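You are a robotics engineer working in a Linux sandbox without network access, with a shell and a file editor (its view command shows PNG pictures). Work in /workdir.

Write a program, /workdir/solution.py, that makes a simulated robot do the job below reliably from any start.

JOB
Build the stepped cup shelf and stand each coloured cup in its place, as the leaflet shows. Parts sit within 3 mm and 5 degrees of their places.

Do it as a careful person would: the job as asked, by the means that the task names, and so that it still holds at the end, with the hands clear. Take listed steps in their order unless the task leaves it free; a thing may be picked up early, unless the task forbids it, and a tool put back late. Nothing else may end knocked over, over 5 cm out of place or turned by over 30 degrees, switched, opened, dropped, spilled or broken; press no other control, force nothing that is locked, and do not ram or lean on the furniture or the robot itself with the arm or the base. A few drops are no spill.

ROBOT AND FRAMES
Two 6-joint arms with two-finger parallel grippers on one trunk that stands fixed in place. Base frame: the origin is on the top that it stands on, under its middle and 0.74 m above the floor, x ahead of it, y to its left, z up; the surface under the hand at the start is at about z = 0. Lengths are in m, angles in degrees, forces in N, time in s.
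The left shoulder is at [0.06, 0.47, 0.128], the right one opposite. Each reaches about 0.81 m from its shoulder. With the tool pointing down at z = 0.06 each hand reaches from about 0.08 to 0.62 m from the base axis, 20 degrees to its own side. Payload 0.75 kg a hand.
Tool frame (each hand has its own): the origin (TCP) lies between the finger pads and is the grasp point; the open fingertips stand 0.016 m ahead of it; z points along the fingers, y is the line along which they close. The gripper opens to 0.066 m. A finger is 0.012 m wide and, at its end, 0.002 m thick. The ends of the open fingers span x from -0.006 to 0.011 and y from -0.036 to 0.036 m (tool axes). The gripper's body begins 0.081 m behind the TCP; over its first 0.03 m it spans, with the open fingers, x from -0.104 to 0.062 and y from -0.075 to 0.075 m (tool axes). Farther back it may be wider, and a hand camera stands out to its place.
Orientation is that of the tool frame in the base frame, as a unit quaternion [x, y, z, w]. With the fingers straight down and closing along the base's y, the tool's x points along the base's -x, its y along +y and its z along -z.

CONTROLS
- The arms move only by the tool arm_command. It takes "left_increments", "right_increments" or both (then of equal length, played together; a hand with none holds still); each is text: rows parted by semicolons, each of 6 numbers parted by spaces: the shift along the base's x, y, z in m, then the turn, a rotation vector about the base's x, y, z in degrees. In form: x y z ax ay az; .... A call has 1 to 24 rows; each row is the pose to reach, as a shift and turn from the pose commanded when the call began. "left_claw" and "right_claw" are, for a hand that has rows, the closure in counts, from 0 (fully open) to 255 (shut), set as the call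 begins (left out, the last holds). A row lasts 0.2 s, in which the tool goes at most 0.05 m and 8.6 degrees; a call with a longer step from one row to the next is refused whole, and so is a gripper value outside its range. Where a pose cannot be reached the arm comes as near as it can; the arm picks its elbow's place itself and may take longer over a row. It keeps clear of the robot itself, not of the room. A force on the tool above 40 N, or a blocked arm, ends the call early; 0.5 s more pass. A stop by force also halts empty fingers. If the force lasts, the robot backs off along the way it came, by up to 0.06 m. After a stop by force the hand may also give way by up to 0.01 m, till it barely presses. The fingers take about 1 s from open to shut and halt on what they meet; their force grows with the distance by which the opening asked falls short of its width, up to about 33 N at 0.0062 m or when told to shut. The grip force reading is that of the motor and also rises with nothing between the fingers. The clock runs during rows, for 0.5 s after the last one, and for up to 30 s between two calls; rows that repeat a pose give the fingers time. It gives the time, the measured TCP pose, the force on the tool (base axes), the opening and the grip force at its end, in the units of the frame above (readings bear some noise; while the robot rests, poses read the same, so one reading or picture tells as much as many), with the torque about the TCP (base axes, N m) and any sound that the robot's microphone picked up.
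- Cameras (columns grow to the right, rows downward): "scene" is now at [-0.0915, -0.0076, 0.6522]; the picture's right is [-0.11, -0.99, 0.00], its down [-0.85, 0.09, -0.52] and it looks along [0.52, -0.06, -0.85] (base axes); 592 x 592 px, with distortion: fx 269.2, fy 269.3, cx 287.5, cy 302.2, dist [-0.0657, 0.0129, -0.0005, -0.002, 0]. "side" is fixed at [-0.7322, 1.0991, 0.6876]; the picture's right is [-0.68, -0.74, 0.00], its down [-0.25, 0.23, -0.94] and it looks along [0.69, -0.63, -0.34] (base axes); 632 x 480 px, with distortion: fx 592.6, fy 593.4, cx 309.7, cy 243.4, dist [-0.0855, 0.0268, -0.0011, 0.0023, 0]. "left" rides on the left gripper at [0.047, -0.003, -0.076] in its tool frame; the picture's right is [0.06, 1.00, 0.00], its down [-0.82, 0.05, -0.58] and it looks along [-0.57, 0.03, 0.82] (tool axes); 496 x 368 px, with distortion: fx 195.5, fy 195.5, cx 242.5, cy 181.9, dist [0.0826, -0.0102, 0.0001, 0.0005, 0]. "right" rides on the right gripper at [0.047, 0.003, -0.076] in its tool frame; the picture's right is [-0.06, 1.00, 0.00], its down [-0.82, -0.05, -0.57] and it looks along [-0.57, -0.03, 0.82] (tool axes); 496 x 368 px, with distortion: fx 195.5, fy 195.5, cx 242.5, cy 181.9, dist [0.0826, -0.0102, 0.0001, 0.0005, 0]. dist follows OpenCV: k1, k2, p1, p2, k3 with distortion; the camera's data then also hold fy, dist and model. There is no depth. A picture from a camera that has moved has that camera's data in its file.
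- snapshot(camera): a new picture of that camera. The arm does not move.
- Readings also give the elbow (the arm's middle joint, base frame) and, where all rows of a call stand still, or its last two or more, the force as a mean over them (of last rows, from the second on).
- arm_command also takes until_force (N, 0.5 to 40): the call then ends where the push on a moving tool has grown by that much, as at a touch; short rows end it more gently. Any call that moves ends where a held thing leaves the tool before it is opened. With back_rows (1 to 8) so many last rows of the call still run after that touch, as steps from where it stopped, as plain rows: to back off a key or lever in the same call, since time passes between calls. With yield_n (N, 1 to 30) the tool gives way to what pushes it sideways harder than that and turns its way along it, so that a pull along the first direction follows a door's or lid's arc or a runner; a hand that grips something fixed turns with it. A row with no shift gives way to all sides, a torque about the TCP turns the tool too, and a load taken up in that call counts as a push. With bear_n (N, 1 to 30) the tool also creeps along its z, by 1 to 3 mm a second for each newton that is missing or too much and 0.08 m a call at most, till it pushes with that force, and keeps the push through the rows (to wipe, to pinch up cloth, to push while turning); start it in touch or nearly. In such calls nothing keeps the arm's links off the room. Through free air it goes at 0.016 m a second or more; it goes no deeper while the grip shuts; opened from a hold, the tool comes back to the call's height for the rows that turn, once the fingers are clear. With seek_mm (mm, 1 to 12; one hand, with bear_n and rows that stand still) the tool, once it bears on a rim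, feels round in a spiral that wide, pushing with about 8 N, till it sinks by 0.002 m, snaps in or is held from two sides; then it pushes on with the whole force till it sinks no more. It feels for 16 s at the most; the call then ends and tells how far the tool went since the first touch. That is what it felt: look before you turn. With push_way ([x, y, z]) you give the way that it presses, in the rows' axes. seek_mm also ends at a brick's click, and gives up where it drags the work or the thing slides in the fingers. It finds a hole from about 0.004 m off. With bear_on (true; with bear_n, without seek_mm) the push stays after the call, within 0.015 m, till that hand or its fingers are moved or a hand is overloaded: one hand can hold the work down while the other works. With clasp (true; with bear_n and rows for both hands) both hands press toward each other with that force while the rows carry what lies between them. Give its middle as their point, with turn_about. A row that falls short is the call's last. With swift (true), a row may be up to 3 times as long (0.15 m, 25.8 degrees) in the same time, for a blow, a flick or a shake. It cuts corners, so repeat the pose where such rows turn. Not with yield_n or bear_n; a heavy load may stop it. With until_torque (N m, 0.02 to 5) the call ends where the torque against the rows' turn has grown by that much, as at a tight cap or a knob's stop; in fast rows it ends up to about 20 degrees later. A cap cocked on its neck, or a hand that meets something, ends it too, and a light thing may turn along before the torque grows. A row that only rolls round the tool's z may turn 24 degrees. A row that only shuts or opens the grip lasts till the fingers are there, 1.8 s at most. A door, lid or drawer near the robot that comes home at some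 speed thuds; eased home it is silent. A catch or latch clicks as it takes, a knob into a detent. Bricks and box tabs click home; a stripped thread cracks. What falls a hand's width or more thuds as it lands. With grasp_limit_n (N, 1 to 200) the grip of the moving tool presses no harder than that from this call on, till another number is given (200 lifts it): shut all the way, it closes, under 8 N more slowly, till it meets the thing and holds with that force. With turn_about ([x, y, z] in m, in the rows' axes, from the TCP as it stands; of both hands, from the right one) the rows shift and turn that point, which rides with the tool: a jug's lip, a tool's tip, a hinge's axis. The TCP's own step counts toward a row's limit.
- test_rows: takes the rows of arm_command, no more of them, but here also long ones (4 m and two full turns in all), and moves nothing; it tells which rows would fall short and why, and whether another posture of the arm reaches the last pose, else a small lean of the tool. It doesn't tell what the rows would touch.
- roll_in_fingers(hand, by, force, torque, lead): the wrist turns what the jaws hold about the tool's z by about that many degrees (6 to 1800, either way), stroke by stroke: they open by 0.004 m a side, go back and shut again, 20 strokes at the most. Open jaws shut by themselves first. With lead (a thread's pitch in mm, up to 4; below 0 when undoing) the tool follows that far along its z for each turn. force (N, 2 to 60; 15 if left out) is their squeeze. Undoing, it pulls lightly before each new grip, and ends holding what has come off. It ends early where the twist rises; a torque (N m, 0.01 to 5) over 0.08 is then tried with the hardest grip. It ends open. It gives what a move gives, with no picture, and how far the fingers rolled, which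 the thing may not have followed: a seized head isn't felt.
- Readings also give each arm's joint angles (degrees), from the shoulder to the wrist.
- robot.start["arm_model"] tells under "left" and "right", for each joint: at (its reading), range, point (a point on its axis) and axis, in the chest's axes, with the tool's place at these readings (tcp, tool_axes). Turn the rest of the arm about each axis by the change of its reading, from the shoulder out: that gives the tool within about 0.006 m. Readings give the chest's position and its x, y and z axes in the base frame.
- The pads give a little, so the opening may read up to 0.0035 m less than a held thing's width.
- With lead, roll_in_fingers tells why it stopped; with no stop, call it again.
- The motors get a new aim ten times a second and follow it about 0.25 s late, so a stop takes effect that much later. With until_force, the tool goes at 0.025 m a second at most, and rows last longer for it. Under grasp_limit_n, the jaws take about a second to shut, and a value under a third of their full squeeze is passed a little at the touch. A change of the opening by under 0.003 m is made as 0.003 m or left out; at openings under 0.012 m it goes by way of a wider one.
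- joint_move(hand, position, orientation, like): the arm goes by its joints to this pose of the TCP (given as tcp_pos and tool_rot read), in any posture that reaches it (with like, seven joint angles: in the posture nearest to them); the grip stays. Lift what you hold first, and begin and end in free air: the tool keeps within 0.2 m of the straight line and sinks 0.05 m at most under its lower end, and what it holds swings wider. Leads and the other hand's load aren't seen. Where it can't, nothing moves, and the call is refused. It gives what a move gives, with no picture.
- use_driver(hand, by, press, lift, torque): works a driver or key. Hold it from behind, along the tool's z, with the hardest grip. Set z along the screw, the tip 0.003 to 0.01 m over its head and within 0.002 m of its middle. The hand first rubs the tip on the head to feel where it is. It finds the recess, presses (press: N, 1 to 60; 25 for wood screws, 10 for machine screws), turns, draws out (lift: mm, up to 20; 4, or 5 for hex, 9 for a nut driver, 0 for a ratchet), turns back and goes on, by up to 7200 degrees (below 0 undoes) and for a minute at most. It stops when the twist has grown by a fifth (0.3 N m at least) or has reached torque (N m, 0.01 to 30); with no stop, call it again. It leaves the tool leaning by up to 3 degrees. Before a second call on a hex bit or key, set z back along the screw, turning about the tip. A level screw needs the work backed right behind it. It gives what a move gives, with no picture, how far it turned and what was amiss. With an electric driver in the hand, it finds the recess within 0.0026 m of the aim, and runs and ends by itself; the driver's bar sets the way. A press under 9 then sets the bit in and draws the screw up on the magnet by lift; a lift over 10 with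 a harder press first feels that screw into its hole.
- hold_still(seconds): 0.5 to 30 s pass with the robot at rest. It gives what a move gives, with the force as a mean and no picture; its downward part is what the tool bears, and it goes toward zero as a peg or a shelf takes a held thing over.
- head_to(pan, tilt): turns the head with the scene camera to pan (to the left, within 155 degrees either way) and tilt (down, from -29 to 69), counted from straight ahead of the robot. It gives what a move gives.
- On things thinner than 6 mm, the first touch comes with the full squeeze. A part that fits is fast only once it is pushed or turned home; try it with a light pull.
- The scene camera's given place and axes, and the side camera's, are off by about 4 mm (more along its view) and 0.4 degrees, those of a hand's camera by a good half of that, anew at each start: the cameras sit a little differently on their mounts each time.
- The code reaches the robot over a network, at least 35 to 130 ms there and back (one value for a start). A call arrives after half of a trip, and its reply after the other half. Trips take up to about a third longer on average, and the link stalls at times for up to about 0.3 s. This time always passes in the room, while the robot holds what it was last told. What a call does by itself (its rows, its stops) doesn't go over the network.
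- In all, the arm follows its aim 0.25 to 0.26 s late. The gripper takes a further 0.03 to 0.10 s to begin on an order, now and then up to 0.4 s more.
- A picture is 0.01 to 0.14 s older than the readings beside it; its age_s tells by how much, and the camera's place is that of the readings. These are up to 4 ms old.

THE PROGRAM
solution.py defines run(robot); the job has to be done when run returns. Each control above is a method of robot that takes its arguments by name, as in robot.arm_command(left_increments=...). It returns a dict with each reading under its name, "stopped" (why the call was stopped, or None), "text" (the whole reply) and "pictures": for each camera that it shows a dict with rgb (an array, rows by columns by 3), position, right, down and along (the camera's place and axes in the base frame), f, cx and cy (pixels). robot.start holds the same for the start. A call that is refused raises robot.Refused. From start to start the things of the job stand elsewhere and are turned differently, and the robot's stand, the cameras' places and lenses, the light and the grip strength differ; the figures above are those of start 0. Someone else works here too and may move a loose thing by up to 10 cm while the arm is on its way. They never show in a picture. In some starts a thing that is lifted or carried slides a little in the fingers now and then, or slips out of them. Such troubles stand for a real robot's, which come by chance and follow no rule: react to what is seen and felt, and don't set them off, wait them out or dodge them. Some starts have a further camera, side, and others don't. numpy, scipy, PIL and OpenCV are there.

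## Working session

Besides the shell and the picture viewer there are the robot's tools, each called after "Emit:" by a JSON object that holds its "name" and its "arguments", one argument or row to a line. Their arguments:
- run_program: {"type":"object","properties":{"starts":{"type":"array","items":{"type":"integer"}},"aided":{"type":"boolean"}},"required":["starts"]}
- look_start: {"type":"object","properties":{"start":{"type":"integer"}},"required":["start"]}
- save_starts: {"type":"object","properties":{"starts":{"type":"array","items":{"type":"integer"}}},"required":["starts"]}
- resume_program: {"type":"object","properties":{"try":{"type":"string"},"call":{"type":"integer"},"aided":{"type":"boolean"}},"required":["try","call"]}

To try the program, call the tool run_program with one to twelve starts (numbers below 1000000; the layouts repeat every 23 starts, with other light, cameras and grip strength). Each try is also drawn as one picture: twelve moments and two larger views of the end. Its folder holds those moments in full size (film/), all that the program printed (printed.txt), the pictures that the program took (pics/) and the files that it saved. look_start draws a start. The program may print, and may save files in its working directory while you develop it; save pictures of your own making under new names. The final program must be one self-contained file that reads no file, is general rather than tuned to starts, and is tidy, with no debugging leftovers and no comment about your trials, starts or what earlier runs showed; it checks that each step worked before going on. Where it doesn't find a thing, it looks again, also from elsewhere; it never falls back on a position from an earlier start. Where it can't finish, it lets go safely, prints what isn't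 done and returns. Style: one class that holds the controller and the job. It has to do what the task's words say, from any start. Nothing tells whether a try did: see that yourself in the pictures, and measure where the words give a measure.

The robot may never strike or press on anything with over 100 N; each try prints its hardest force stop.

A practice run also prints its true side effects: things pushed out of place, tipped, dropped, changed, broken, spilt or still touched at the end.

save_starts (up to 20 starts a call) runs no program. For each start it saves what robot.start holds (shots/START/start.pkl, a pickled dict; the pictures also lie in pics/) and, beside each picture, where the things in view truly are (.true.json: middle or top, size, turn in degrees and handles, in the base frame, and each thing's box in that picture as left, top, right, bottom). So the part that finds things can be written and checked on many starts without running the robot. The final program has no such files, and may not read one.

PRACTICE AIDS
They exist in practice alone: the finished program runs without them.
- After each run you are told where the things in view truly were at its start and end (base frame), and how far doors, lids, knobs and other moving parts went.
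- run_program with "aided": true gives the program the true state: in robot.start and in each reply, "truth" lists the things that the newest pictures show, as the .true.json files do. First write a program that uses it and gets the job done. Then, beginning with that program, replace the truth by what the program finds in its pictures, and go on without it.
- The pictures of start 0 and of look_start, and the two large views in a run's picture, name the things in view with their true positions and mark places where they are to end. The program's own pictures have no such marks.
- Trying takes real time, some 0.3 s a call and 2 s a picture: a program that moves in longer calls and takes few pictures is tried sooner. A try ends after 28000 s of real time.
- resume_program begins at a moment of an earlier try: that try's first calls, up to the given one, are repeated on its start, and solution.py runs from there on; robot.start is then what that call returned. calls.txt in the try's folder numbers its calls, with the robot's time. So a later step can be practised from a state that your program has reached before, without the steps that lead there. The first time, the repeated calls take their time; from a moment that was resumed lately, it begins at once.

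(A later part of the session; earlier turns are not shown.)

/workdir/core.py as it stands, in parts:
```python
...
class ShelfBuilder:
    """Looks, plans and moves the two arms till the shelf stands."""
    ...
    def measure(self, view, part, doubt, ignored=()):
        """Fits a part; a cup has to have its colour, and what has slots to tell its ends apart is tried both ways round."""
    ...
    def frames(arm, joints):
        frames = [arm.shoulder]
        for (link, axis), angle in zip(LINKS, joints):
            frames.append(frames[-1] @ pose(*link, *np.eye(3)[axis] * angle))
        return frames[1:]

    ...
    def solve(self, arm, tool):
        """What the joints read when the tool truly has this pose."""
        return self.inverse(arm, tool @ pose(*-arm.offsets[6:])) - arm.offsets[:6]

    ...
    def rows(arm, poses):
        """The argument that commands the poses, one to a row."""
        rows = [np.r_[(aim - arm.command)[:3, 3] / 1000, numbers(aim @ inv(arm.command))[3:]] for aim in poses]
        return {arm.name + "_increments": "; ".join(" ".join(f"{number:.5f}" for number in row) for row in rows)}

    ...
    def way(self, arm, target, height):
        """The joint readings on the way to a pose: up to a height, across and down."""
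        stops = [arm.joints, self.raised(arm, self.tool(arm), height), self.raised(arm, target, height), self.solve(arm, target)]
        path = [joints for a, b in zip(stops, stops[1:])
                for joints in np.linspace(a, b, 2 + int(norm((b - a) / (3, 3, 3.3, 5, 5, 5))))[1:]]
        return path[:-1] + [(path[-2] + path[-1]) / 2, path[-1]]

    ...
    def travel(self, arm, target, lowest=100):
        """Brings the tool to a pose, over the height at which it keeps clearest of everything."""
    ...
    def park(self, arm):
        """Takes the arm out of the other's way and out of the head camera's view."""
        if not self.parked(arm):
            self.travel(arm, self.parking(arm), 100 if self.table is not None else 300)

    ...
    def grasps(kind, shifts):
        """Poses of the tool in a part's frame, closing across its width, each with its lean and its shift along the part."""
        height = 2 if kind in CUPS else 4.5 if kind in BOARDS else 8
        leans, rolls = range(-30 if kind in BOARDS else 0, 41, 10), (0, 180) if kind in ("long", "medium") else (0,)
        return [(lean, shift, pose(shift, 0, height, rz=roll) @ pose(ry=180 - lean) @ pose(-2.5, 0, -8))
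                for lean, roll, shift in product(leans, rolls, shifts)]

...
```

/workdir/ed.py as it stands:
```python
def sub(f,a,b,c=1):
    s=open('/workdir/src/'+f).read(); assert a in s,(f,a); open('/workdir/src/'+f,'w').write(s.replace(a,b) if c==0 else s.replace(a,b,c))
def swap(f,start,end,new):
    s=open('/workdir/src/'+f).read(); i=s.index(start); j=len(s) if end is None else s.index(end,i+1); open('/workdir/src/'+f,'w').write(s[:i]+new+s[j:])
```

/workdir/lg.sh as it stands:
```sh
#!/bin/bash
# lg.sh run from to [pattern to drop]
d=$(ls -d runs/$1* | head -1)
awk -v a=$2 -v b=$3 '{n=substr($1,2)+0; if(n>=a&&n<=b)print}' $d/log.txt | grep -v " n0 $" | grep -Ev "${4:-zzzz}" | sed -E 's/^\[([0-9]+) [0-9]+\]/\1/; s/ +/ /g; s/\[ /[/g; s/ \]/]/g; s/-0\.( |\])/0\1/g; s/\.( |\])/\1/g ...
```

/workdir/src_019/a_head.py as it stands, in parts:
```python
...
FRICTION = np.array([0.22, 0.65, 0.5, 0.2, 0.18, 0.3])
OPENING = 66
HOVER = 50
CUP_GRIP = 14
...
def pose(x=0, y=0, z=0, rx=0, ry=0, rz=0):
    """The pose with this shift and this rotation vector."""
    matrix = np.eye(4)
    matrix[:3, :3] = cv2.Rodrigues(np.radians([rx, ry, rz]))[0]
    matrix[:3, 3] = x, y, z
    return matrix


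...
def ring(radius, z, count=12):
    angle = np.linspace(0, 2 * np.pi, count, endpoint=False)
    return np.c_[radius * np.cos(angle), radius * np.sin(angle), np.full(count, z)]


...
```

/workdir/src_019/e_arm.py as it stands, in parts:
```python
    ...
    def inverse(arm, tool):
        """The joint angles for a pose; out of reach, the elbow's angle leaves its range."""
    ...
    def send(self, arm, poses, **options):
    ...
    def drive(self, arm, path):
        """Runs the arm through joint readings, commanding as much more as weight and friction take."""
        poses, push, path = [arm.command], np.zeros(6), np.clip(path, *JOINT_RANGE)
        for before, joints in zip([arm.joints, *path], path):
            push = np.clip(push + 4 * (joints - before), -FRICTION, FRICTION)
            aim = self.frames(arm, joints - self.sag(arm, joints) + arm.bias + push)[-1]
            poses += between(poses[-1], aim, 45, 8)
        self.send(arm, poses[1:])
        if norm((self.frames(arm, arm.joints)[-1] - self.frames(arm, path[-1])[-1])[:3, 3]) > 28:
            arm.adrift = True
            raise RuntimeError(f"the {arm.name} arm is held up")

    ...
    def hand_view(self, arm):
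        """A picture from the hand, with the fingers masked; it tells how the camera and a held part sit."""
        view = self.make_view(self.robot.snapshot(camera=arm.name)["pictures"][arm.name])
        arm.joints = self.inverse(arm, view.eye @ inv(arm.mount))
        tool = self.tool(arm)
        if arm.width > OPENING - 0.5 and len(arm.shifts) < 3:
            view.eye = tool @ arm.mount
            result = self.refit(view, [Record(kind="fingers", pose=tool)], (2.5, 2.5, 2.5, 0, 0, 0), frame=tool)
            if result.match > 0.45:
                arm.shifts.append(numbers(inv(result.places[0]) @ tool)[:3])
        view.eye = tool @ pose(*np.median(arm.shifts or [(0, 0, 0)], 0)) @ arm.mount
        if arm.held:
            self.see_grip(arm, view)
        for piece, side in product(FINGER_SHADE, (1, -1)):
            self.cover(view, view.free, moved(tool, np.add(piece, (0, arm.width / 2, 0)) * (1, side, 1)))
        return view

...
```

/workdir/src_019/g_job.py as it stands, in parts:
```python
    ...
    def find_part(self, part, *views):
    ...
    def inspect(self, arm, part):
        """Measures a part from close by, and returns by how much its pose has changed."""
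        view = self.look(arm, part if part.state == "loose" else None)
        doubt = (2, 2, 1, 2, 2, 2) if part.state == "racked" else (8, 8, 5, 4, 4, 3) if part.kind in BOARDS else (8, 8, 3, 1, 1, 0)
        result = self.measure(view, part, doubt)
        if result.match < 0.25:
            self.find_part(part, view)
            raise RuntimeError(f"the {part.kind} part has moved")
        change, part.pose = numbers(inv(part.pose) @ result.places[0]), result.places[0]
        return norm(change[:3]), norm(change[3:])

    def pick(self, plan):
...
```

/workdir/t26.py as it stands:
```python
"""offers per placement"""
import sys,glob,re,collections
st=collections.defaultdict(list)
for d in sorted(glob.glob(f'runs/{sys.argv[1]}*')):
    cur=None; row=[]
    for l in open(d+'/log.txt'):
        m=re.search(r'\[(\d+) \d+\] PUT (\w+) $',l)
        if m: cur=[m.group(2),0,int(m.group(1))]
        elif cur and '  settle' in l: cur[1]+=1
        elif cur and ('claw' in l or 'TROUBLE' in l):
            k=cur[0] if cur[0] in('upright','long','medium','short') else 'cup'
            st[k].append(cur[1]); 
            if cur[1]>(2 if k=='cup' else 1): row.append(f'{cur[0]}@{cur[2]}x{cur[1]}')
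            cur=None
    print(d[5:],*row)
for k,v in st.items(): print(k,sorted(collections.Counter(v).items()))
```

```bash
cd /workdir && ./lg.sh 019_start19 200 372 "fit|look|true-est|follow|claw" | cut -c1-110 | head -70; ./lg.sh 019_start16 58 72 "fit|look|true-est|follow|claw"; ./lg.sh 019_start14 45 62 "fit|look|true-est"
```

```text
200 settle 6 [1.6 0]
203 PUT upright 
205 travel left [203.6 19 112.8] room 32
213 settle 4 [0.8 0.1]
218 SITS upright True [0 0 -0.6 -0.2 -0.5]
218 ===== build_in 2 cpu 39
218 PICK upright left lean 10 cost 0.10 [449.8 279 44.2]
220 travel left [449.6 280.4 110.5] room 21
225 settle 4 [0.8 -0.3]
228 PUT upright 
230 travel left [204.3 180.3 114.8] room 35
235 settle 1 [0.2 -0.9]
240 SITS upright True [0.7 -0.2 -0.5 -0.2 -0.4]
240 ===== build_in 3 cpu 42
241 TEXT test_rows left hand would fall short: row 23, 24 (row 23: the arm would meet the robot's body; short 
242 TEXT test_rows left hand would fall short: row 23, 24 (row 23: the arm would meet the robot's body; short 
243 TEXT test_rows left hand would fall short: row 23, 24 (row 23: the arm would meet the robot's body; short 
244 TEXT test_rows left hand would fall short: row 23, 24 (row 23: the arm would meet the robot's body; short 
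245 TEXT test_rows left hand would fall short: row 24 (row 24: the arm would meet the robot's body; short by 0
246 TEXT test_rows left hand would fall short: row 23, 24 (row 23: the arm would meet the robot's body; short 
248 TEXT test_rows left hand would fall short: row 23, 24 (row 23: the arm would meet the robot's body; short 
258 TEXT test_rows left hand would fall short: row 24 (row 24: the arm would meet the robot's body; short by 0
259 TEXT test_rows left hand would fall short: row 24 (row 24: the arm would meet the robot's body; short by 0
260 TEXT test_rows left hand would fall short: row 23, 24 (row 23: the arm would meet the robot's body; short 
263 PICK white left lean 0 cost 0.39 [218.3 426.3 15.5]
265 travel left [217.7 428.7 75.5] room 25
267 TEXT test_rows left hand would fall short: row 21, 22, 23, 24 (row 21: the arm would meet the robot's body
267 TROUBLE the white part lies otherwise than planned
267 RECOVER
270 ===== build_in 3 cpu 43
271 TEXT test_rows left hand would fall short: row 24 (row 24: the arm would meet the robot's body; short by 0
272 TEXT test_rows left hand would fall short: row 23, 24 (row 23: the arm would meet the robot's body; short 
279 TEXT test_rows left hand would fall short: row 24 (row 24: the arm would meet the robot's body; short by 0
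281 TEXT test_rows left hand would fall short: row 23, 24 (row 23: the arm would meet the robot's body; short 
283 TEXT test_rows left hand would fall short: row 22, 23, 24 (row 22: the arm would meet the robot's body; sh
285 TEXT test_rows left hand would fall short: row 21, 22, 23, 24 (row 21: the arm would meet the robot's body
287 TEXT test_rows left hand would fall short: row 21, 22, 23, 24 (row 21: the arm would meet the robot's body
288 TEXT test_rows left hand would fall short: row 21, 22, 23, 24 (row 21: the arm would meet the robot's body
289 TEXT test_rows left hand would fall short: row 22, 23, 24 (row 22: the arm would meet the robot's body; sh
290 TEXT test_rows left hand would fall short: row 23, 24 (row 23: the arm would meet the robot's body; short 
292 TEXT test_rows left hand would fall short: row 22, 23, 24 (row 22: the arm would meet the robot's body; sh
294 TEXT test_rows left hand would fall short: row 22, 23, 24 (row 22: the arm would meet the robot's body; sh
296 TEXT test_rows left hand would fall short: row 22, 23, 24 (row 22: the arm would meet the robot's body; sh
298 TEXT test_rows left hand would fall short: row 21, 22, 23, 24 (row 21: the arm would meet the robot's body
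301 TEXT test_rows left hand would fall short: row 23, 24 (row 23: the arm would meet the robot's body; short 
302 TEXT test_rows left hand would fall short: row 22, 23, 24 (row 22: the arm would meet the robot's body; sh
304 TEXT test_rows left hand would fall short: row 22, 23, 24 (row 22: the arm would meet the robot's body; sh
306 TEXT test_rows left hand would fall short: row 22, 23, 24 (row 22: the arm would meet the robot's body; sh
310 TEXT test_rows left hand would fall short: row 22, 23, 24 (row 22: the arm would meet the robot's body; sh
311 TEXT test_rows left hand would fall short: row 23, 24 (row 23: the arm would meet the robot's body; short 
314 TEXT test_rows left hand would fall short: row 22, 23, 24 (row 22: the arm would meet the robot's body; sh
315 TEXT test_rows left hand would fall short: row 24 (row 24: the arm would meet the robot's body; short by 0
320 TEXT test_rows left hand would fall short: row 23, 24 (row 23: the arm would meet the robot's body; short 
321 TEXT test_rows left hand would fall short: row 22, 23, 24 (row 22: the arm would meet the robot's body; sh
323 TEXT test_rows left hand would fall short: row 23, 24 (row 23: the arm would meet the robot's body; short 
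324 PICK white left lean 10 cost 0.45 [210.8 418.4 14.6]
327 travel left [210 417.6 74.9] room 27
329 TEXT test_rows left hand would fall short: row 21, 22, 23, 24 (row 21: the arm would meet the robot's body
329 TROUBLE the white part lies otherwise than planned
329 RECOVER
332 ===== build_in 3 cpu 45
333 TEXT test_rows left hand would fall short: row 24 (row 24: the arm would meet the robot's body; short by 0
335 TEXT test_rows left hand would fall short: row 22, 23, 24 (row 22: the arm would meet the robot's body; sh
337 TEXT test_rows left hand would fall short: row 22, 23, 24 (row 22: the arm would meet the robot's body; sh
339 TEXT test_rows left hand would fall short: row 22, 23, 24 (row 22: the arm would meet the robot's body; sh
340 TEXT test_rows left hand would fall short: row 24 (row 24: the arm would meet the robot's body; short by 0
341 TEXT test_rows left hand would fall short: row 21, 22, 23, 24 (row 21: the arm would meet the robot's body
342 TEXT test_rows left hand would fall short: row 24 (row 24: the arm would meet the robot's body; short by 0
343 TEXT test_rows left hand would fall short: row 21, 22, 23, 24 (row 21: the arm would meet the robot's body
345 TEXT test_rows left hand would fall short: row 22, 23, 24 (row 22: the arm would meet the robot's body; sh
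58 travel right [186.3 -68 224.4] room 50
59 ===== slide_plinth cpu 16
59 ===== make_room cpu 16
59 PICK medium right lean -20 cost 0.52 [382.1 -524 11.1]
61 travel right [426.1 -545 70.8] room 38
62 measure medium [(96.0, -15.9, 0.13), (120.4, 3.3, 0.3)]
62 TROUBLE the medium part lies otherwise than planned
62 RECOVER
65 ===== make_room cpu 18
65 PICK medium right lean 10 cost 0.10 [386.7 -538.7 5]
67 travel right [388.4 -539.9 67.8] room 39
68 measure medium [(112.6, 11.4, 0.54), (142.9, 31.1, 0.67)]
68 TROUBLE the medium part lies otherwise than planned
68 RECOVER
71 ===== make_room cpu 20
71 PICK medium right lean -20 cost 0.70 [396.4 -542.8 3.6]
47 settle 3 [0.6 -1.1]
48 follow 1 miss [0.7 -1.2] F [0.2 1.8 2.5]
49 claw (0,) w13.5 f 23.8
50 follow 12 miss [14.1 -0.8] F [6.2 4 -3.4]
52 claw (17,) w17.4 f 24.1
52 RECOVER
53 STOP arm_command stopped in row 4 (right hand): the held thing left the tool; the commanded pose is now the measured one None
53 TROUBLE in recover the right arm has stopped short: stopped in row 4 (right hand): the held thing left the tool; the commanded pose is now the meas
53 TROUBLE the right arm has stopped short: stopped in row 4 (right hand): the held thing left the tool; the commanded pose is now the measured one
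53 RECOVER
54 follow 1 miss [4.3 -5.6] F [1.4 0.6 -8.1]
55 claw (66,) w65.5 f 0.1
57 travel right [280 -480 300] room 59
60 travel right [187.5 -87.6 224.4] room 127
```

```bash
cd /workdir && ./lg.sh 019_start19 332 400 "fit|look|true-est|follow|claw|TEXT" | cut -c1-110 | head -12; ./lg.sh 019_start19 0 200 "fit|look|true-est|follow|claw|TEXT|travel|settle" | grep -E "white"; grep -h "TEXT test" runs/019_start19/log.txt | head -3; ./lg.sh 019_start16 68 110 "fit|look|true-est|follow|claw|settle|travel"; cat t28.py
```

```text
332 ===== build_in 3 cpu 45
381 PICK white left lean 0 cost 0.56 [209.4 418.2 14.5]
383 travel left [211.6 416.8 74.5] room 28
386 settle 2 [0.6 0]
389 PUT white 
391 travel left [204.3 99.4 92.1] room 30
396 settle 1 [0.2 1.1]
399 SITS white True [0.7 -0.8 0.3 0 -0.3]
399 ===== build_in 4 cpu 48
399 PICK blue left lean 10 cost 0.42 [632.8 344.6 15.3]
6 locate white True [(0.55, 0.4), (0.49, 0.27)] [338.7 548.2 15.2]
6 locate white True [(0.49, 0.27)] [218.3 426.3 15.5]
[121 256] TEXT test_rows left hand would fall short: row 23, 24 (row 23: the arm would meet the robot's body; short by 0.008 m and 0.0 degrees; no clear posture reaches the last pose from here; it does with the tool turned by
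[123 256] TEXT test_rows left hand would fall short: row 22, 23, 24 (row 22: the arm would meet the robot's body; short by 0.003 m and 0.0 degrees; no clear posture reaches the last pose from here; it does with the tool turne
[125 256] TEXT test_rows left hand would fall short: row 23, 24 (row 23: the arm would meet the robot's body; short by 0.014 m and 0.0 degrees; no clear posture reaches the last pose from here; it does with the tool turned by
68 measure medium [(112.6, 11.4, 0.54), (142.9, 31.1, 0.67)]
68 TROUBLE the medium part lies otherwise than planned
68 RECOVER
71 ===== make_room cpu 20
71 PICK medium right lean -20 cost 0.70 [396.4 -542.8 3.6]
74 measure medium [(212.4, 54.1, 0.63), (157.9, 1.4, 0.37)]
79 PUT medium [360 -20 6]
91 ===== make_room cpu 23
91 PICK blue right lean 20 cost 0.19 [445.7 -24 15.1]
100 PUT blue [440 -80 15.1]
106 ===== make_room cpu 25
108 TEXT test_rows left hand would fall short: row 24 (row 24: the arm would meet the robot's body; short by 0.005 m and 0.0 degrees; no clear posture
109 TEXT test_rows left hand would fall short: row 24 (row 24: the arm would meet the robot's body; short by 0.005 m and 0.0 degrees; no clear posture
110 TEXT test_rows left hand would fall short: row 23, 24 (row 23: the arm would meet the robot's body; short by 0.009 m and 0.0 degrees; no clear pos
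from t27 import *
S=series(glob.glob(f'runs/{sys.argv[1]}*')[0])[sys.argv[2]]
a,b=int(sys.argv[3]),int(sys.argv[4])
f=lambda v:' '.join('%5.2f'%x for x in v)
for s in S:
    if a<=s.n<=b: print(s.n,len(s.Q)-1,'dc',f((s.Q[-1]-s.Q[0])[[0,1,2,4]]),'| e0',f((s.Q[-1]+s.sag-s.q0)[[0,1,2,4]]),'| dq',f((s.q1-s.q0)[[0,1,2,4]]),'| e1',f((s.Q[-1]+s.sag-s.q1)[[0,1,2,4]]),'%.1f'%s.t)
```

```bash
cd /workdir && cat > e1.py <<'E'
from ed import *
sub('e_arm.py','''        """Runs the arm through joint readings, commanding as much more as weight and friction take."""''',
'''        """Runs the arm through joint readings, commanding as much more as weight and friction take, and lets it come to rest."""''')
sub('e_arm.py','self.send(arm, poses[1:])','self.send(arm, poses[1:] + poses[-1:] * DWELL)')
sub('a_head.py','OPENING = 66\n','DWELL = 3\nOPENING = 66\n')
sub('e_arm.py','''        arm.joints = self.inverse(arm, view.eye @ inv(arm.mount))
''','')
swap('g_job.py','''        result = self.measure(view, part, doubt)
''','''            self.find_part(part, view)''','''        result = self.measure(view, part, doubt)
        for offset in ring(14, 0, 6):
            if result.match < 0.4:
                other = self.measure(view, Record(kind=part.kind, pose=pose(*offset) @ part.pose), (7, 7, *doubt[2:]), [part])
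                result = other if other.match > max(result.match + 0.08, 0.3) else result
        if result.match < 0.25:
''')
E
python3 e1.py && python3 mk.py && cat t27.py
```

```text
# reconstruct commanded joints per call; friction per start
import pickle,sys,glob
from dev import *
B=ShelfBuilder.__new__(ShelfBuilder)
def series(d):
    C=pickle.load(open(d+'/calls.pkl','rb')); out={'left':[],'right':[]}
    st=pickle.load(open(sorted(glob.glob(d+'/p0*.pkl'))[0],'rb'))[1]
    n0=int(sorted(glob.glob(d+'/p0*.pkl'))[0][-8:-4])
    for arm in st['arms']:
        h=arm.name; cmd=arm.command; q=arm.joints; t=None; qc=B.inverse(arm,cmd)
        for n,nm,k,r in C:
            if n<=n0: continue
            if nm=='joint_move' and k['hand']==h: break
            if nm=='arm_command' and h+'_increments' in k:
                if r['stopped']: break
                rows=np.array([x.split() for x in k[h+'_increments'].split(';')],float)
                P=[pose(*row[:3]*1000)@pose(*cmd[:3,3])@pose(0,0,0,*row[3:])@pose(*-cmd[:3,3])@cmd for row in rows]
                Q=np.array([qc]+[B.inverse(arm,p) for p in P]); cmd=P[-1]; qc=Q[-1]
                q1=B.inverse(arm,read(r,h))
                out[h].append(Record(n=n,Q=Q,q0=q,q1=q1,sag=B.sag(arm,q1),F=np.array(r[h+'_contact_force']),w=r[h+'_width'],t=r['t'],arm=arm,claw=h+'_claw' in k))
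                q=q1
            elif h+'_tcp_pos' in r: q=B.inverse(arm,read(r,h))
    return out
if __name__=='__main__':
  for d in sorted(glob.glob(f'runs/{sys.argv[1]}*')):
    for h,S in series(d).items():
        S=[s for s in S if s.F[2]<6]
        if len(S)<40: continue
        E=np.array([s.Q[-1]+s.sag-s.q1 for s in S]); D=np.array([s.q1-s.q0 for s in S]); L=np.array([s.Q[-1]-s.Q[-2] for s in S])
        fr=[];sd=[];mid=[]
        for j in range(6):
            ok=(np.sign(D[:,j])==np.sign(L[:,j]))&(abs(D[:,j])>0.15)&(abs(L[:,j])<3)
            p,m=E[ok&(D[:,j]>0),j],E[ok&(D[:,j]<0),j]
            fr.append((np.median(p)-np.median(m))/2); mid.append((np.median(p)+np.median(m))/2); sd.append(np.median(np.abs(np.r_[p-np.median(p),m-np.median(m)]))*1.5)
        print(d[9:],h[0],len(S),'fr',np.array(fr),'sd',np.array(sd),'mid',np.array(mid))
```

Emit:
{"name": "run_program", "arguments": {
  "starts": [9,16,17,1],
  "aided": true
}}

```text
start 9: the program ran to its end; ended at 1038 s after 514 calls; force stops 0; side effects: none; picture: runs/021_start9/film.png
truly, at the start (base frame, m): shelf plinth middle [0.297, -0.039, 0.012], turned -107.0 degrees; shelf upright middle [0.347, 0.315, 0.044], turned -90.0 degrees; shelf upright middle [0.347, 0.265, 0.044], turned -90.0 degrees; shelf upright middle [0.346, 0.215, 0.044], turned -90.0 degrees; glazed cup middle [0.569, 0.311, 0.015], turned -163.0 degrees; glazed cup middle [0.442, 0.085, 0.015], turned -147.0 degrees; long shelf board middle [0.364, -0.39, 0.018], turned -1.0 degrees; shelf upright middle [0.346, 0.165, 0.044], turned -90.0 degrees; shelf upright middle [0.435, 0.314, 0.044], turned -90.0 degrees; shelf upright middle [0.435, 0.264, 0.044], turned -90.0 degrees; glazed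 cup middle [0.06, 0.274, 0.015], turned 152.0 degrees; glazed cup middle [0.177, 0.29, 0.015], turned 64.0 degrees; medium shelf board middle [0.42, -0.533, 0.016], turned -29.0 degrees; shelf upright middle [0.434, 0.214, 0.044], turned -90.0 degrees; shelf upright middle [0.434, 0.164, 0.044], turned -90.0 degrees; glazed cup middle [0.252, 0.232, 0.015], turned -172.0 degrees
truly, at the end (base frame, m): shelf plinth middle [0.193, 0.03, 0.012], turned -87.0 degrees; shelf upright middle [0.197, -0.08, 0.12], turned 93.0 degrees; shelf upright middle [0.187, 0.14, 0.12], turned 93.0 degrees; shelf upright middle [0.191, 0.06, 0.052], turned 93.0 degrees; glazed cup middle [0.189, 0.111, 0.039], turned 137.0 degrees; glazed cup middle [0.195, -0.021, 0.039], turned -175.0 degrees; long shelf board middle [0.192, 0.03, 0.086], turned -87.0 degrees; shelf upright middle [0.186, 0.162, 0.052], turned 93.0 degrees; shelf upright middle [0.191, 0.038, 0.188], turned 93.0 degrees; shelf upright middle [0.187, 0.118, 0.188], turned 92.0 degrees; glazed cup middle [0.19, 0.075, 0.107], turned -177.0 degrees; glazed cup middle [0.195, -0.035, 0.107], turned 22.0 degrees; medium shelf board middle [0.192, 0.03, 0.154], turned -87.0 degrees; shelf upright middle [0.193, 0.01, 0.12], turned -87.0 degrees; shelf upright middle [0.199, -0.102, 0.052], turned -87.0 degrees; glazed cup middle [0.194, -0.035, 0.175], turned -108.0 degrees
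The shelf is built and the cups stand in their places.
worst cup 2.3 wood 1.6 tilt 0 built 17
calls 514 t 1037.5

start 16: the program ran to its end; ended at 991 s after 521 calls; force stops 0; side effects: none; picture: runs/021_start16/film.png
truly, at the start (base frame, m): shelf plinth middle [0.22, 0.026, 0.012], turned 103.0 degrees; shelf upright middle [0.419, 0.355, 0.044], turned -84.0 degrees; shelf upright middle [0.425, 0.306, 0.044], turned -84.0 degrees; shelf upright middle [0.43, 0.256, 0.044], turned -84.0 degrees; glazed cup middle [0.45, -0.026, 0.015], turned 44.0 degrees; glazed cup middle [0.305, 0.273, 0.015], turned 155.0 degrees; long shelf board middle [0.257, -0.309, 0.018], turned -5.0 degrees; shelf upright middle [0.436, 0.206, 0.044], turned -84.0 degrees; shelf upright middle [0.507, 0.365, 0.044], turned -84.0 degrees; shelf upright middle [0.512, 0.316, 0.044], turned -84.0 degrees; glazed cup middle [0.204, 0.388, 0.015], turned -66.0 degrees; glazed cup middle [0.35, 0.101, 0.015], turned -13.0 degrees; medium shelf board middle [0.395, -0.544, 0.006], turned 155.0 degrees; shelf upright middle [0.518, 0.266, 0.044], turned -84.0 degrees; shelf upright middle [0.523, 0.216, 0.044], turned -84.0 degrees; glazed cup middle [0.199, 0.271, 0.015], turned -80.0 degrees
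truly, at the end (base frame, m): shelf plinth middle [0.2, 0.045, 0.012], turned 90.0 degrees; shelf upright middle [0.2, 0.064, 0.12], turned -89.0 degrees; shelf upright middle [0.2, 0.177, 0.052], turned -90.0 degrees; shelf upright middle [0.201, 0.015, 0.052], turned -90.0 degrees; glazed cup middle [0.201, -0.037, 0.039], turned 75.0 degrees; glazed cup middle [0.201, 0.096, 0.039], turned 124.0 degrees; long shelf board middle [0.201, 0.045, 0.086], turned 90.0 degrees; shelf upright middle [0.201, -0.087, 0.052], turned -90.0 degrees; shelf upright middle [0.2, 0.036, 0.188], turned -89.0 degrees; shelf upright middle [0.201, -0.044, 0.188], turned -90.0 degrees; glazed cup middle [0.199, 0.0, 0.107], turned -111.0 degrees; glazed cup middle [0.2, 0.11, 0.107], turned -12.0 degrees; medium shelf board middle [0.2, 0.044, 0.154], turned 91.0 degrees; shelf upright middle [0.2, 0.155, 0.12], turned -89.0 degrees; shelf upright middle [0.201, -0.065, 0.12], turned -90.0 degrees; glazed cup middle [0.199, 0.109, 0.175], turned -94.0 degrees
The shelf is built and the cups stand in their places.
worst cup 1.3 wood 1.1 tilt 0 built 17
calls 521 t 990.5

start 17: the program ran to its end; ended at 659 s after 203 calls; force stops 0; side effects: none; picture: runs/021_start17/film.png
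truly, at the start (base frame, m): shelf plinth middle [0.292, 0.042, 0.012], turned -86.0 degrees; shelf upright middle [0.411, 0.436, 0.044], turned -94.0 degrees; shelf upright middle [0.408, 0.386, 0.044], turned -94.0 degrees; shelf upright middle [0.405, 0.336, 0.044], turned -94.0 degrees; glazed cup middle [0.158, 0.131, 0.015], turned -165.0 degrees; glazed cup middle [0.371, 0.529, 0.015], turned -140.0 degrees; long shelf board middle [0.366, -0.266, 0.018], turned 12.0 degrees; shelf upright middle [0.402, 0.286, 0.044], turned -94.0 degrees; shelf upright middle [0.499, 0.43, 0.044], turned -94.0 degrees; shelf upright middle [0.496, 0.381, 0.044], turned -94.0 degrees; glazed cup middle [0.197, 0.359, 0.015], turned -169.0 degrees; glazed cup middle [0.304, 0.334, 0.015], turned 31.0 degrees; medium shelf board middle [0.349, -0.412, 0.016], turned -139.0 degrees; shelf upright middle [0.493, 0.331, 0.044], turned -94.0 degrees; shelf upright middle [0.489, 0.281, 0.044], turned -94.0 degrees; glazed cup middle [0.222, 0.283, 0.015], turned 31.0 degrees
truly, at the end (base frame, m): shelf plinth middle [0.204, 0.028, 0.012], turned -90.0 degrees; shelf upright middle [0.411, 0.436, 0.044], turned -94.0 degrees; shelf upright middle [0.407, 0.386, 0.044], turned -94.0 degrees; shelf upright middle [0.204, 0.058, 0.052], turned 90.0 degrees; glazed cup middle [0.08, 0.12, 0.015], turned 178.0 degrees; glazed cup middle [0.371, 0.529, 0.015], turned -140.0 degrees; long shelf board middle [0.366, -0.266, 0.018], turned 12.0 degrees; shelf upright middle [0.204, 0.16, 0.052], turned -90.0 degrees; shelf upright middle [0.498, 0.431, 0.044], turned -94.0 degrees; shelf upright middle [0.495, 0.381, 0.044], turned -94.0 degrees; glazed cup middle [0.197, 0.359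, 0.015], turned -169.0 degrees; glazed cup middle [0.304, 0.334, 0.015], turned 31.0 degrees; medium shelf board middle [0.349, -0.412, 0.016], turned -139.0 degrees; shelf upright middle [0.493, 0.33, 0.044], turned -94.0 degrees; shelf upright middle [0.204, -0.104, 0.052], turned -90.0 degrees; glazed cup middle [0.222, 0.283, 0.015], turned 31.0 degrees
[92] make_ white part lies otherwise than planned
[166] build 3 white part lies otherwise than planned
[169] build 3 neither hand gets at white part
[172] build 3 neither hand gets at white part
[175] build 3 neither hand gets at white part
[178] build 3 neither hand gets at white part
[181] build 3 neither hand gets at white part
[184] build 3 neither hand gets at white part
[187] build 3 neither hand gets at white part
[190] build 3 neither hand gets at white part
[193] build 3 neither hand gets at white part
[196] build 3 neither hand gets at white part
[199] build 3 neither hand gets at white part
Cannot go on: neither hand gets at the white part.
Steps not done: 4 (white), 5 (blue), 6 (long), 7 (upright), 8 (upright), 9 (upright), 10 (green), 11 (yellow), 12 (medium), 13 (upright), 14 (upright), 15 (red), 16 (short), 17 (white)
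worst cup 406.7 wood 399.9 tilt 7 built 3
calls 203 t 658.5

start 1: the program ran to its end; ended at 455 s after 492 calls; force stops 0; side effects: none; picture: runs/021_start1/film.png
truly, at the start (base frame, m): shelf plinth middle [0.32, -0.027, 0.012], turned -92.0 degrees; shelf upright middle [0.395, 0.34, 0.044], turned -87.0 degrees; shelf upright middle [0.397, 0.29, 0.044], turned -87.0 degrees; shelf upright middle [0.4, 0.24, 0.044], turned -87.0 degrees; glazed cup middle [0.604, 0.291, 0.015], turned 127.0 degrees; glazed cup middle [0.171, 0.091, 0.015], turned -159.0 degrees; long shelf board middle [0.158, -0.131, 0.006], turned -95.0 degrees; shelf upright middle [0.403, 0.19, 0.044], turned -87.0 degrees; shelf upright middle [0.482, 0.345, 0.044], turned -87.0 degrees; shelf upright middle [0.485, 0.295, 0.044], turned -87.0 degrees; glazed cup middle [0.268, 0.414, 0.015], turned 25.0 degrees; glazed cup middle [0.451, 0.027, 0.015], turned 59.0 degrees; medium shelf board middle [0.219, -0.43, 0.006], turned -93.0 degrees; shelf upright middle [0.488, 0.245, 0.044], turned -87.0 degrees; shelf upright middle [0.491, 0.195, 0.044], turned -87.0 degrees; glazed cup middle [0.22, 0.233, 0.015], turned 131.0 degrees
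truly, at the end (base frame, m): shelf plinth middle [0.203, 0.031, 0.012], turned -91.0 degrees; shelf upright middle [0.395, 0.34, 0.044], turned -87.0 degrees; shelf upright middle [0.397, 0.29, 0.044], turned -87.0 degrees; shelf upright middle [0.4, 0.24, 0.044], turned -87.0 degrees; glazed cup middle [0.604, 0.291, 0.015], turned 127.0 degrees; glazed cup middle [0.08, 0.098, 0.015], turned -174.0 degrees; long shelf board middle [0.121, -0.18, 0.006], turned -30.0 degrees; shelf upright middle [0.403, 0.19, 0.044], turned -87.0 degrees; shelf upright middle [0.482, 0.345, 0.044], turned -87.0 degrees; shelf upright middle [0.485, 0.295, 0.044], turned -87.0 degrees; glazed cup middle [0.268, 0.414, 0.015], turned 25.0 degrees; glazed cup middle [0.451, 0.027, 0.015], turned 59.0 degrees; medium shelf board middle [0.219, -0.43, 0.006], turned -93.0 degrees; shelf upright middle [0.488, 0.245, 0.044], turned -87.0 degrees; shelf upright middle [0.491, 0.195, 0.044], turned -87.0 degrees; glazed cup middle [0.22, 0.233, 0.015], turned 131.0 degrees
[148] make_ medium part lies otherwise than planned
[202] make_ medium part lies otherwise than planned
[253] make_ medium part lies otherwise than planned
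[286] make_ medium part lies otherwise than planned
[326] make_ medium part lies otherwise than planned
[352] make_ medium part lies otherwise than planned
[382] make_ medium part lies otherwise than planned
[420] make_ medium part lies otherwise than planned
[440] make_ medium part lies otherwise than planned
[456] make_ right arm has stopped short: out of reach
[465] make_ medium part lies otherwise than planned
[487] make_ right arm has stopped short: out of reach
Cannot go on: the right arm has stopped short: out of reach.
Steps not done: 1 (upright), 2 (upright), 3 (upright), 4 (white), 5 (blue), 6 (long), 7 (upright), 8 (upright), 9 (upright), 10 (green), 11 (yellow), 12 (medium), 13 (upright), 14 (upright), 15 (red), 16 (short), 17 (white)
worst cup 419.3 wood 332.8 tilt 0 built 0
calls 492 t 455.3
```

```bash
cd /workdir && python3 t26.py 021; ./lg.sh 021_start17 76 170 "fit|look|true-est|follow|claw|settle|travel|TEXT" | grep -v upright; echo; ./lg.sh 021_start1/ 80 500 "fit|look|true-est|follow|claw|settle|TEXT|RECOVER|=====" | head -70
```

```text
021_start1
021_start16
021_start17
021_start9
upright [(1, 19)]
cup [(1, 12)]
long [(1, 2)]
medium [(1, 2)]
short [(1, 2)]
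78 ===== slide_plinth cpu 16
78 ===== make_room cpu 16
88 PICK white left lean 30 cost 0.66 [603.2 301.9 15.4]
92 TROUBLE the white part lies otherwise than planned
92 RECOVER
95 ===== make_room cpu 20
95 ===== build_in 0 cpu 47
116 ===== build_in 1 cpu 50
141 ===== build_in 2 cpu 52
163 ===== build_in 3 cpu 54
163 PICK white left lean 30 cost 1.67 [583.7 308 12.5]
166 TROUBLE the white part lies otherwise than planned
166 RECOVER
169 ===== build_in 3 cpu 54
169 TROUBLE neither hand gets at the white part
169 RECOVER
awk: fatal: cannot open file `runs/021_start1/calls.pkl/log.txt' for reading: Not a directory
```

```bash
cd /workdir && sed -i 's|^d=.*|d=runs/$1; [ -d $d ] \|\| d=$(ls -d runs/$1* \| head -1)|' lg.sh && ./lg.sh 021_start1 60 500 "fit|look|true-est|follow|claw|settle|TEXT|RECOVER|=====" | head -60; grep "TEXT" runs/021_start1/log.txt | sed -n '1p;30p;60p' | cut -c1-260
```

```text
63 travel left [325.6 116.7 68.5] room 28
78 travel left [174.8 146.4 225] room 43
81 travel left [280 480 300] room 142
83 travel right [254.3 -109.5 68.5] room 29
95 travel right [173.1 -84.9 225.4] room 52
144 PICK medium right lean 0 cost 0.39 [217 -423.4 10.5]
146 travel right [219.3 -374.9 73.8] room 41
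147 measure medium [(192.3, 58.3, 0.68), (115.3, 6.5, 0.23)]
148 TROUBLE the medium part lies otherwise than planned
198 PICK medium right lean -10 cost 0.21 [217 -429.4 5.3]
200 travel right [217.1 -425.8 67.2] room 26
201 measure medium [(160.2, 52.2, 0.57), (116.3, 25.1, 0.54)]
202 TROUBLE the medium part lies otherwise than planned
250 PICK medium right lean 10 cost 0.17 [216 -429.6 5.8]
252 travel right [216.1 -430.2 68.6] room 28
253 measure medium [(134.3, 32.4, 0.64), (118.0, 23.1, 0.61)]
253 TROUBLE the medium part lies otherwise than planned
282 PICK medium right lean -20 cost 0.27 [216 -429.3 5.5]
284 travel right [216.1 -424.5 66.7] room 27
285 measure medium [(170.8, 51.8, 0.58), (121.1, 19.9, 0.53)]
286 TROUBLE the medium part lies otherwise than planned
323 PICK medium right lean 10 cost 0.30 [215.7 -429.8 5.8]
325 travel right [216 -430.6 68.6] room 28
326 measure medium [(133.9, 32.5, 0.65), (116.4, 23.4, 0.61)]
326 TROUBLE the medium part lies otherwise than planned
348 PICK medium right lean -10 cost 0.36 [215.9 -429.1 5.5]
350 travel right [215.8 -425.5 67.4] room 26
351 measure medium [(164.1, 53.7, 0.59), (121.6, 26.4, 0.53)]
352 TROUBLE the medium part lies otherwise than planned
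378 PICK medium right lean 0 cost 0.36 [215.9 -429.5 6.1]
380 travel right [216 -431.5 68.6] room 25
381 measure medium [(143.0, 32.2, 0.65), (126.0, 24.3, 0.61)]
382 TROUBLE the medium part lies otherwise than planned
416 PICK medium right lean -20 cost 0.39 [216.1 -429.3 5.5]
418 travel right [215.8 -424.2 66.7] room 26
419 measure medium [(169.1, 49.9, 0.58), (118.3, 17.5, 0.52)]
420 TROUBLE the medium part lies otherwise than planned
437 PICK medium right lean 10 cost 0.41 [215.8 -429.6 6]
439 travel right [216.1 -430.3 68.8] room 28
440 measure medium [(133.9, 32.1, 0.65), (116.9, 23.1, 0.61)]
440 TROUBLE the medium part lies otherwise than planned
453 PICK medium right lean 20 cost 0.42 [216.2 -429.2 5.6]
456 TROUBLE the right arm has stopped short: out of reach
459 PICK medium right lean -10 cost 0.47 [216.2 -429.2 5.6]
461 travel right [280 -480 300] room 30
464 travel right [215.9 -425.6 67.6] room 26
465 measure medium [(165.9, 52.3, 0.62), (118.5, 25.3, 0.54)]
465 TROUBLE the medium part lies otherwise than planned
485 PICK medium right lean -30 cost 0.46 [216.2 -429.7 6.2]
487 TROUBLE the right arm has stopped short: out of reach
489 travel right [280 -480 300] room 29
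491 travel right [280 -480 300] room 160
492 CHECK upr[-181.9 183.8 -8]t0 upr[-132 187.2 -8]t0 upr[-82.1 191.5 -8]t0 cup[-138.4 394.1 -37]t0 cup[17.2 -124.7 -24.3]t0 she[81.1 -76.4 -46]t0 upr
492 FINAL [205.2 32.4 12] -90.7195528384095
492 END cpu 38
[97 243] TEXT test_rows right hand would fall short: row 22, 23, 24 (row 22: the arm would meet the robot's body; short by 0.005 m and 0.0 degrees; no clear posture reaches the last pose from here; it does with the tool turn
[133 243] TEXT test_rows right hand would fall short: row 23, 24 (row 23: the arm would meet the robot's body; short by 0.008 m and 0.0 degrees; no clear posture reaches the last pose from here; it does with the tool turned b
[191 260] TEXT test_rows right hand would fall short: row 22, 23, 24 (row 22: the arm would meet the robot's body; short by 0.008 m and 0.0 degrees; no clear posture reaches the last pose from here; it does with the tool turn
```

```bash
cd /workdir && grep -c TEXT runs/021_start1/log.txt; grep -E "^\[(14[3-9]|20[1-3]|253|286|45[4-7]|48[6-8]) " runs/021_start1/log.txt | grep -v " fit " | cut -c1-330; sed -n 1,400p runs/021_start1/calls.txt | sed -n '145,152p' | cut -c1-200
```

```text
181
[143 243] TEXT test_rows right hand would fall short: row 23, 24 (row 23: the arm would meet the robot's body; short by 0.04 m and 1.0 degrees; no clear posture reaches the last pose from here)
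[144 243] TEXT test_rows right hand would fall short: row 23, 24 (row 23: the arm would meet the robot's body; short by 0.028 m and 1.0 degrees; no clear posture reaches the last pose from here; it does with the tool turned b
[144 243] PICK medium right lean 0 cost 0.39 [ 217.  -423.4   10.5]
[146 256]   travel right [ 219.3 -374.9   73.8] room 41
[147 256]   look right shelf False d6 off [-1.7 -0.4  0.   3.1  1.1  2.4  0.3 -0.2  0.7 -0.1  0.1  0. ] w65.9
[147 256]    plinth true-est [ 1.4 -2.2  0.  -0.3]
[147 256]    measure medium [(192.3, 58.3, 0.68), (115.3, 6.5, 0.23)]
[148 256] TEXT test_rows right hand would fall short: row 24 (row 24: the arm would meet the robot's body; short by 0.006 m and 0.0 degrees; no clear posture reaches the last pose from here; it does with the tool turned by [-
[148 256] TROUBLE the medium part lies otherwise than planned
[148 256] RECOVER
[149 257]   claw (66,) w65.9 f 0.2
[201 274]   look right shelf False d6 off [-1.7 -0.4  0.   3.1  1.1  2.4  0.3 -0.2  0.7 -0.1  0.1  0. ] w65.9
[201 274]    plinth true-est [ 1.4 -2.2  0.  -0.3]
[201 274]    measure medium [(160.2, 52.2, 0.57), (116.3, 25.1, 0.54)]
[202 274] TEXT test_rows right hand would fall short: row 22, 23, 24 (row 22: the arm would meet the robot's body; short by 0.004 m and 0.0 degrees; no clear posture reaches the last pose from here; it does with the tool turn
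[202 274] TROUBLE the medium part lies otherwise than planned
[202 274] RECOVER
[203 276]   claw (66,) w65.9 f 0.0
[253 292]   look right shelf False d6 off [-1.7 -0.4  0.   3.1  1.1  2.4  0.3 -0.2  0.7 -0.1  0.1  0. ] w65.9
[253 292]    plinth true-est [ 1.4 -2.2  0.  -0.3]
[253 292]    measure medium [(134.3, 32.4, 0.64), (118.0, 23.1, 0.61)]
[253 292] TROUBLE the medium part lies otherwise than planned
[253 292] RECOVER
[286 308] TEXT test_rows right hand would fall short: row 23, 24 (row 23: the arm would meet the robot's body; short by 0.011 m and 0.0 degrees; no clear posture reaches the last pose from here; it does with the tool turned b
[286 308] TROUBLE the medium part lies otherwise than planned
[286 308] RECOVER
[456 408] TEXT arm_command right hand out of reach, approached as far as the arm can: row 7 (row 7: the arm would meet the robot's body; short by 0.006 m and 0.0 degrees)
[456 408] TROUBLE the right arm has stopped short: out of reach
[456 408] RECOVER
[457 409]   claw (66,) w65.9 f 0.1
[487 446] TEXT arm_command right hand out of reach, approached as far as the arm can: row 21 (row 21: the arm would meet the robot's body; short by 0.006 m and 0.0 degrees)
[487 446] TROUBLE the right arm has stopped short: out of reach
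145 252.4 s arm_command
146 256.2 s arm_command
147 256.2 s snapshot
148 256.5 s test_rows
149 257.3 s arm_command
150 259.6 s arm_command
151 260.4 s arm_command
152 260.6 s test_rows
```

```bash
cd /workdir && cat core.py > solution.py && cat >> solution.py <<'E'


def run(robot):
    np.set_printoptions(precision=1, suppress=True, linewidth=200, floatmode="fixed", sign=" ")
    b = ShelfBuilder(robot)
    arm = b.arms[1]
    b.park(arm)
    board = pose(216, -429.5, 5.8, rz=-93)
    def test(tool, count=24):
        path = np.array(b.way(arm, tool, 200))
        poses = [b.frames(arm, joints)[-1] for joints in path[np.linspace(0, len(path) - 1, count).astype(int)]]
        return robot.test_rows(**b.rows(arm, poses))
    G = [(l, board @ g) for l, s, g in b.grasps("medium", (0,)) if l in (-10, 10)]
    for where in range(2):
        for l, tool in G:
            r = test(tool)
            print(l, b.solve(arm, tool), r["text"][:260].replace("\n", " "))
        b.travel(arm, pose(z=60) @ G[0][1])
    print(r)
E
```

```text
(no output)
```

Emit:
{"name": "run_program", "arguments": {
  "starts": [1],
  "aided": true
}}

```text
start 1: the program ran to its end; ended at 31 s after 15 calls; force stops 0; side effects: none; picture: runs/022_start1/film.png
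truly, at the start (base frame, m): shelf plinth middle [0.32, -0.027, 0.012], turned -92.0 degrees; shelf upright middle [0.395, 0.34, 0.044], turned -87.0 degrees; shelf upright middle [0.397, 0.29, 0.044], turned -87.0 degrees; shelf upright middle [0.4, 0.24, 0.044], turned -87.0 degrees; glazed cup middle [0.604, 0.291, 0.015], turned 127.0 degrees; glazed cup middle [0.171, 0.091, 0.015], turned -159.0 degrees; long shelf board middle [0.158, -0.131, 0.006], turned -95.0 degrees; shelf upright middle [0.403, 0.19, 0.044], turned -87.0 degrees; shelf upright middle [0.482, 0.345, 0.044], turned -87.0 degrees; shelf upright middle [0.485, 0.295, 0.044], turned -87.0 degrees; glazed cup middle [0.268, 0.414, 0.015], turned 25.0 degrees; glazed cup middle [0.451, 0.027, 0.015], turned 59.0 degrees; medium shelf board middle [0.219, -0.43, 0.006], turned -93.0 degrees; shelf upright middle [0.488, 0.245, 0.044], turned -87.0 degrees; shelf upright middle [0.491, 0.195, 0.044], turned -87.0 degrees; glazed cup middle [0.22, 0.233, 0.015], turned 131.0 degrees
truly, at the end (base frame, m): shelf plinth middle [0.32, -0.027, 0.012], turned -92.0 degrees; shelf upright middle [0.395, 0.34, 0.044], turned -87.0 degrees; shelf upright middle [0.397, 0.29, 0.044], turned -87.0 degrees; shelf upright middle [0.4, 0.24, 0.044], turned -87.0 degrees; glazed cup middle [0.604, 0.291, 0.015], turned 127.0 degrees; glazed cup middle [0.171, 0.091, 0.015], turned -159.0 degrees; long shelf board middle [0.158, -0.131, 0.006], turned -95.0 degrees; shelf upright middle [0.403, 0.19, 0.044], turned -87.0 degrees; shelf upright middle [0.482, 0.345, 0.044], turned -87.0 degrees; shelf upright middle [0.485, 0.295, 0.044], turned -87.0 degrees; glazed cup middle [0.268, 0.414, 0.015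], turned 25.0 degrees; glazed cup middle [0.451, 0.027, 0.015], turned 59.0 degrees; medium shelf board middle [0.219, -0.43, 0.006], turned -93.0 degrees; shelf upright middle [0.488, 0.245, 0.044], turned -87.0 degrees; shelf upright middle [0.491, 0.195, 0.044], turned -87.0 degrees; glazed cup middle [0.22, 0.233, 0.015], turned 131.0 degrees
); short by 0.008 m and 97.0 degrees; no clear posture reaches the last pose from here; it does with the tool turned by [-20.0, 22.0, 4.0] degrees about the base axes)', 'truth': [{'name': 'shelf plinth', 'centre': [0.32, -0.027, 0.012], 'size': [0.31, 0.104, 0.024], 'yaw': -92.0, 'tilt': 0, 'foot_top_z': [0.0, 0.024]}, {'name': 'shelf upright', 'centre': [0.395, 0.34, 0.044], 'size': [0.012, 0.058, 0.078], 'yaw': -87.0, 'tilt': 0, 'foot_top_z': [0.005, 0.083]}, {'name': 'shelf upright', 'centre': [0.397, 0.29, 0.044], 'size': [0.012, 0.058, 0.078], 'yaw': -87.0, 'tilt': 0, 'foot_top_z': [0.005, 0.083]}, {'name': 'shelf upright', 'centre': [0.4, 0.24, 0.044], 'size': [0.012, 0.058, 0.078], 'yaw': -87.0, 'tilt': 0, 'foot_top_z': [0.005, 0.083]}, {'name': 'glazed cup', 'centre': [0.604, 0.291, 0.015], 'size': [0.044, 0.042, 0.031], 'yaw': 127.0, 'tilt': 0, 'foot_top_z': [0.0, 0.031]}, {'name': 'glazed cup', 'centre': [0.171, 0.091, 0.015], 'size': [0.044, 0.042, 0.031], 'yaw': -159.0, 'tilt': 0, 'foot_top_z': [0.0, 0.031]}, {'name': 'long shelf board', 'centre': [0.158, -0.131, 0.006], 'size': [0.29, 0.058, 0.012], 'yaw': -95.0, 'tilt': 0, 'foot_top_z': [0.0, 0.012]}, {'name': 'shelf upright', 'centre': [0.403, 0.19, 0.044], 'size': [0.012, 0.058, 0.078], 'yaw': -87.0, 'tilt': 0, 'foot_top_z': [0.005, 0.083]}, {'name': 'shelf upright', 'centre': [0.482, 0.345, 0.044], 'size': [0.012, 0.058, 0.078], 'yaw': -87.0, 'tilt': 0, 'foot_top_z':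 [0.005, 0.083]}, {'name': 'shelf upright', 'centre': [0.485, 0.295, 0.044], 'size': [0.012, 0.058, 0.078], 'yaw': -87.0, 'tilt': 0, 'foot_top_z': [0.005, 0.083]}, {'name': 'glazed cup', 'centre': [0.268, 0.414, 0.015], 'size': [0.044, 0.042, 0.031], 'yaw': 25.0, 'tilt': 0, 'foot_top_z': [0.0, 0.031]}, {'name': 'glazed cup', 'centre': [0.451, 0.027, 0.015], 'size': [0.044, 0.042, 0.031], 'yaw': 59.0, 'tilt': 0, 'foot_top_z': [0.0, 0.031]}, {'name': 'medium shelf board', 'centre': [0.219, -0.43, 0.006], 'size': [0.246, 0.058, 0.012], 'yaw': -93.0, 'tilt': 0, 'foot_top_z': [0.0, 0.012]}, {'name': 'shelf upright', 'centre': [0.488, 0.245, 0.044], 'size': [0.012, 0.058, 0.078], 'yaw': -87.0, 'tilt': 0, 'foot_top_z': [0.005, 0.083]}, {'name': 'shelf upright', 'centre': [0.491, 0.195, 0.044], 'size': [0.012, 0.058, 0.078], 'yaw': -87.0, 'tilt': 0, 'foot_top_z': [0.005, 0.083]}, {'name': 'glazed cup', 'centre': [0.22, 0.233, 0.015], 'size': [0.044, 0.042, 0.031], 'yaw': 131.0, 'tilt': 0, 'foot_top_z': [0.0, 0.031]}], 'pictures': {}}
```

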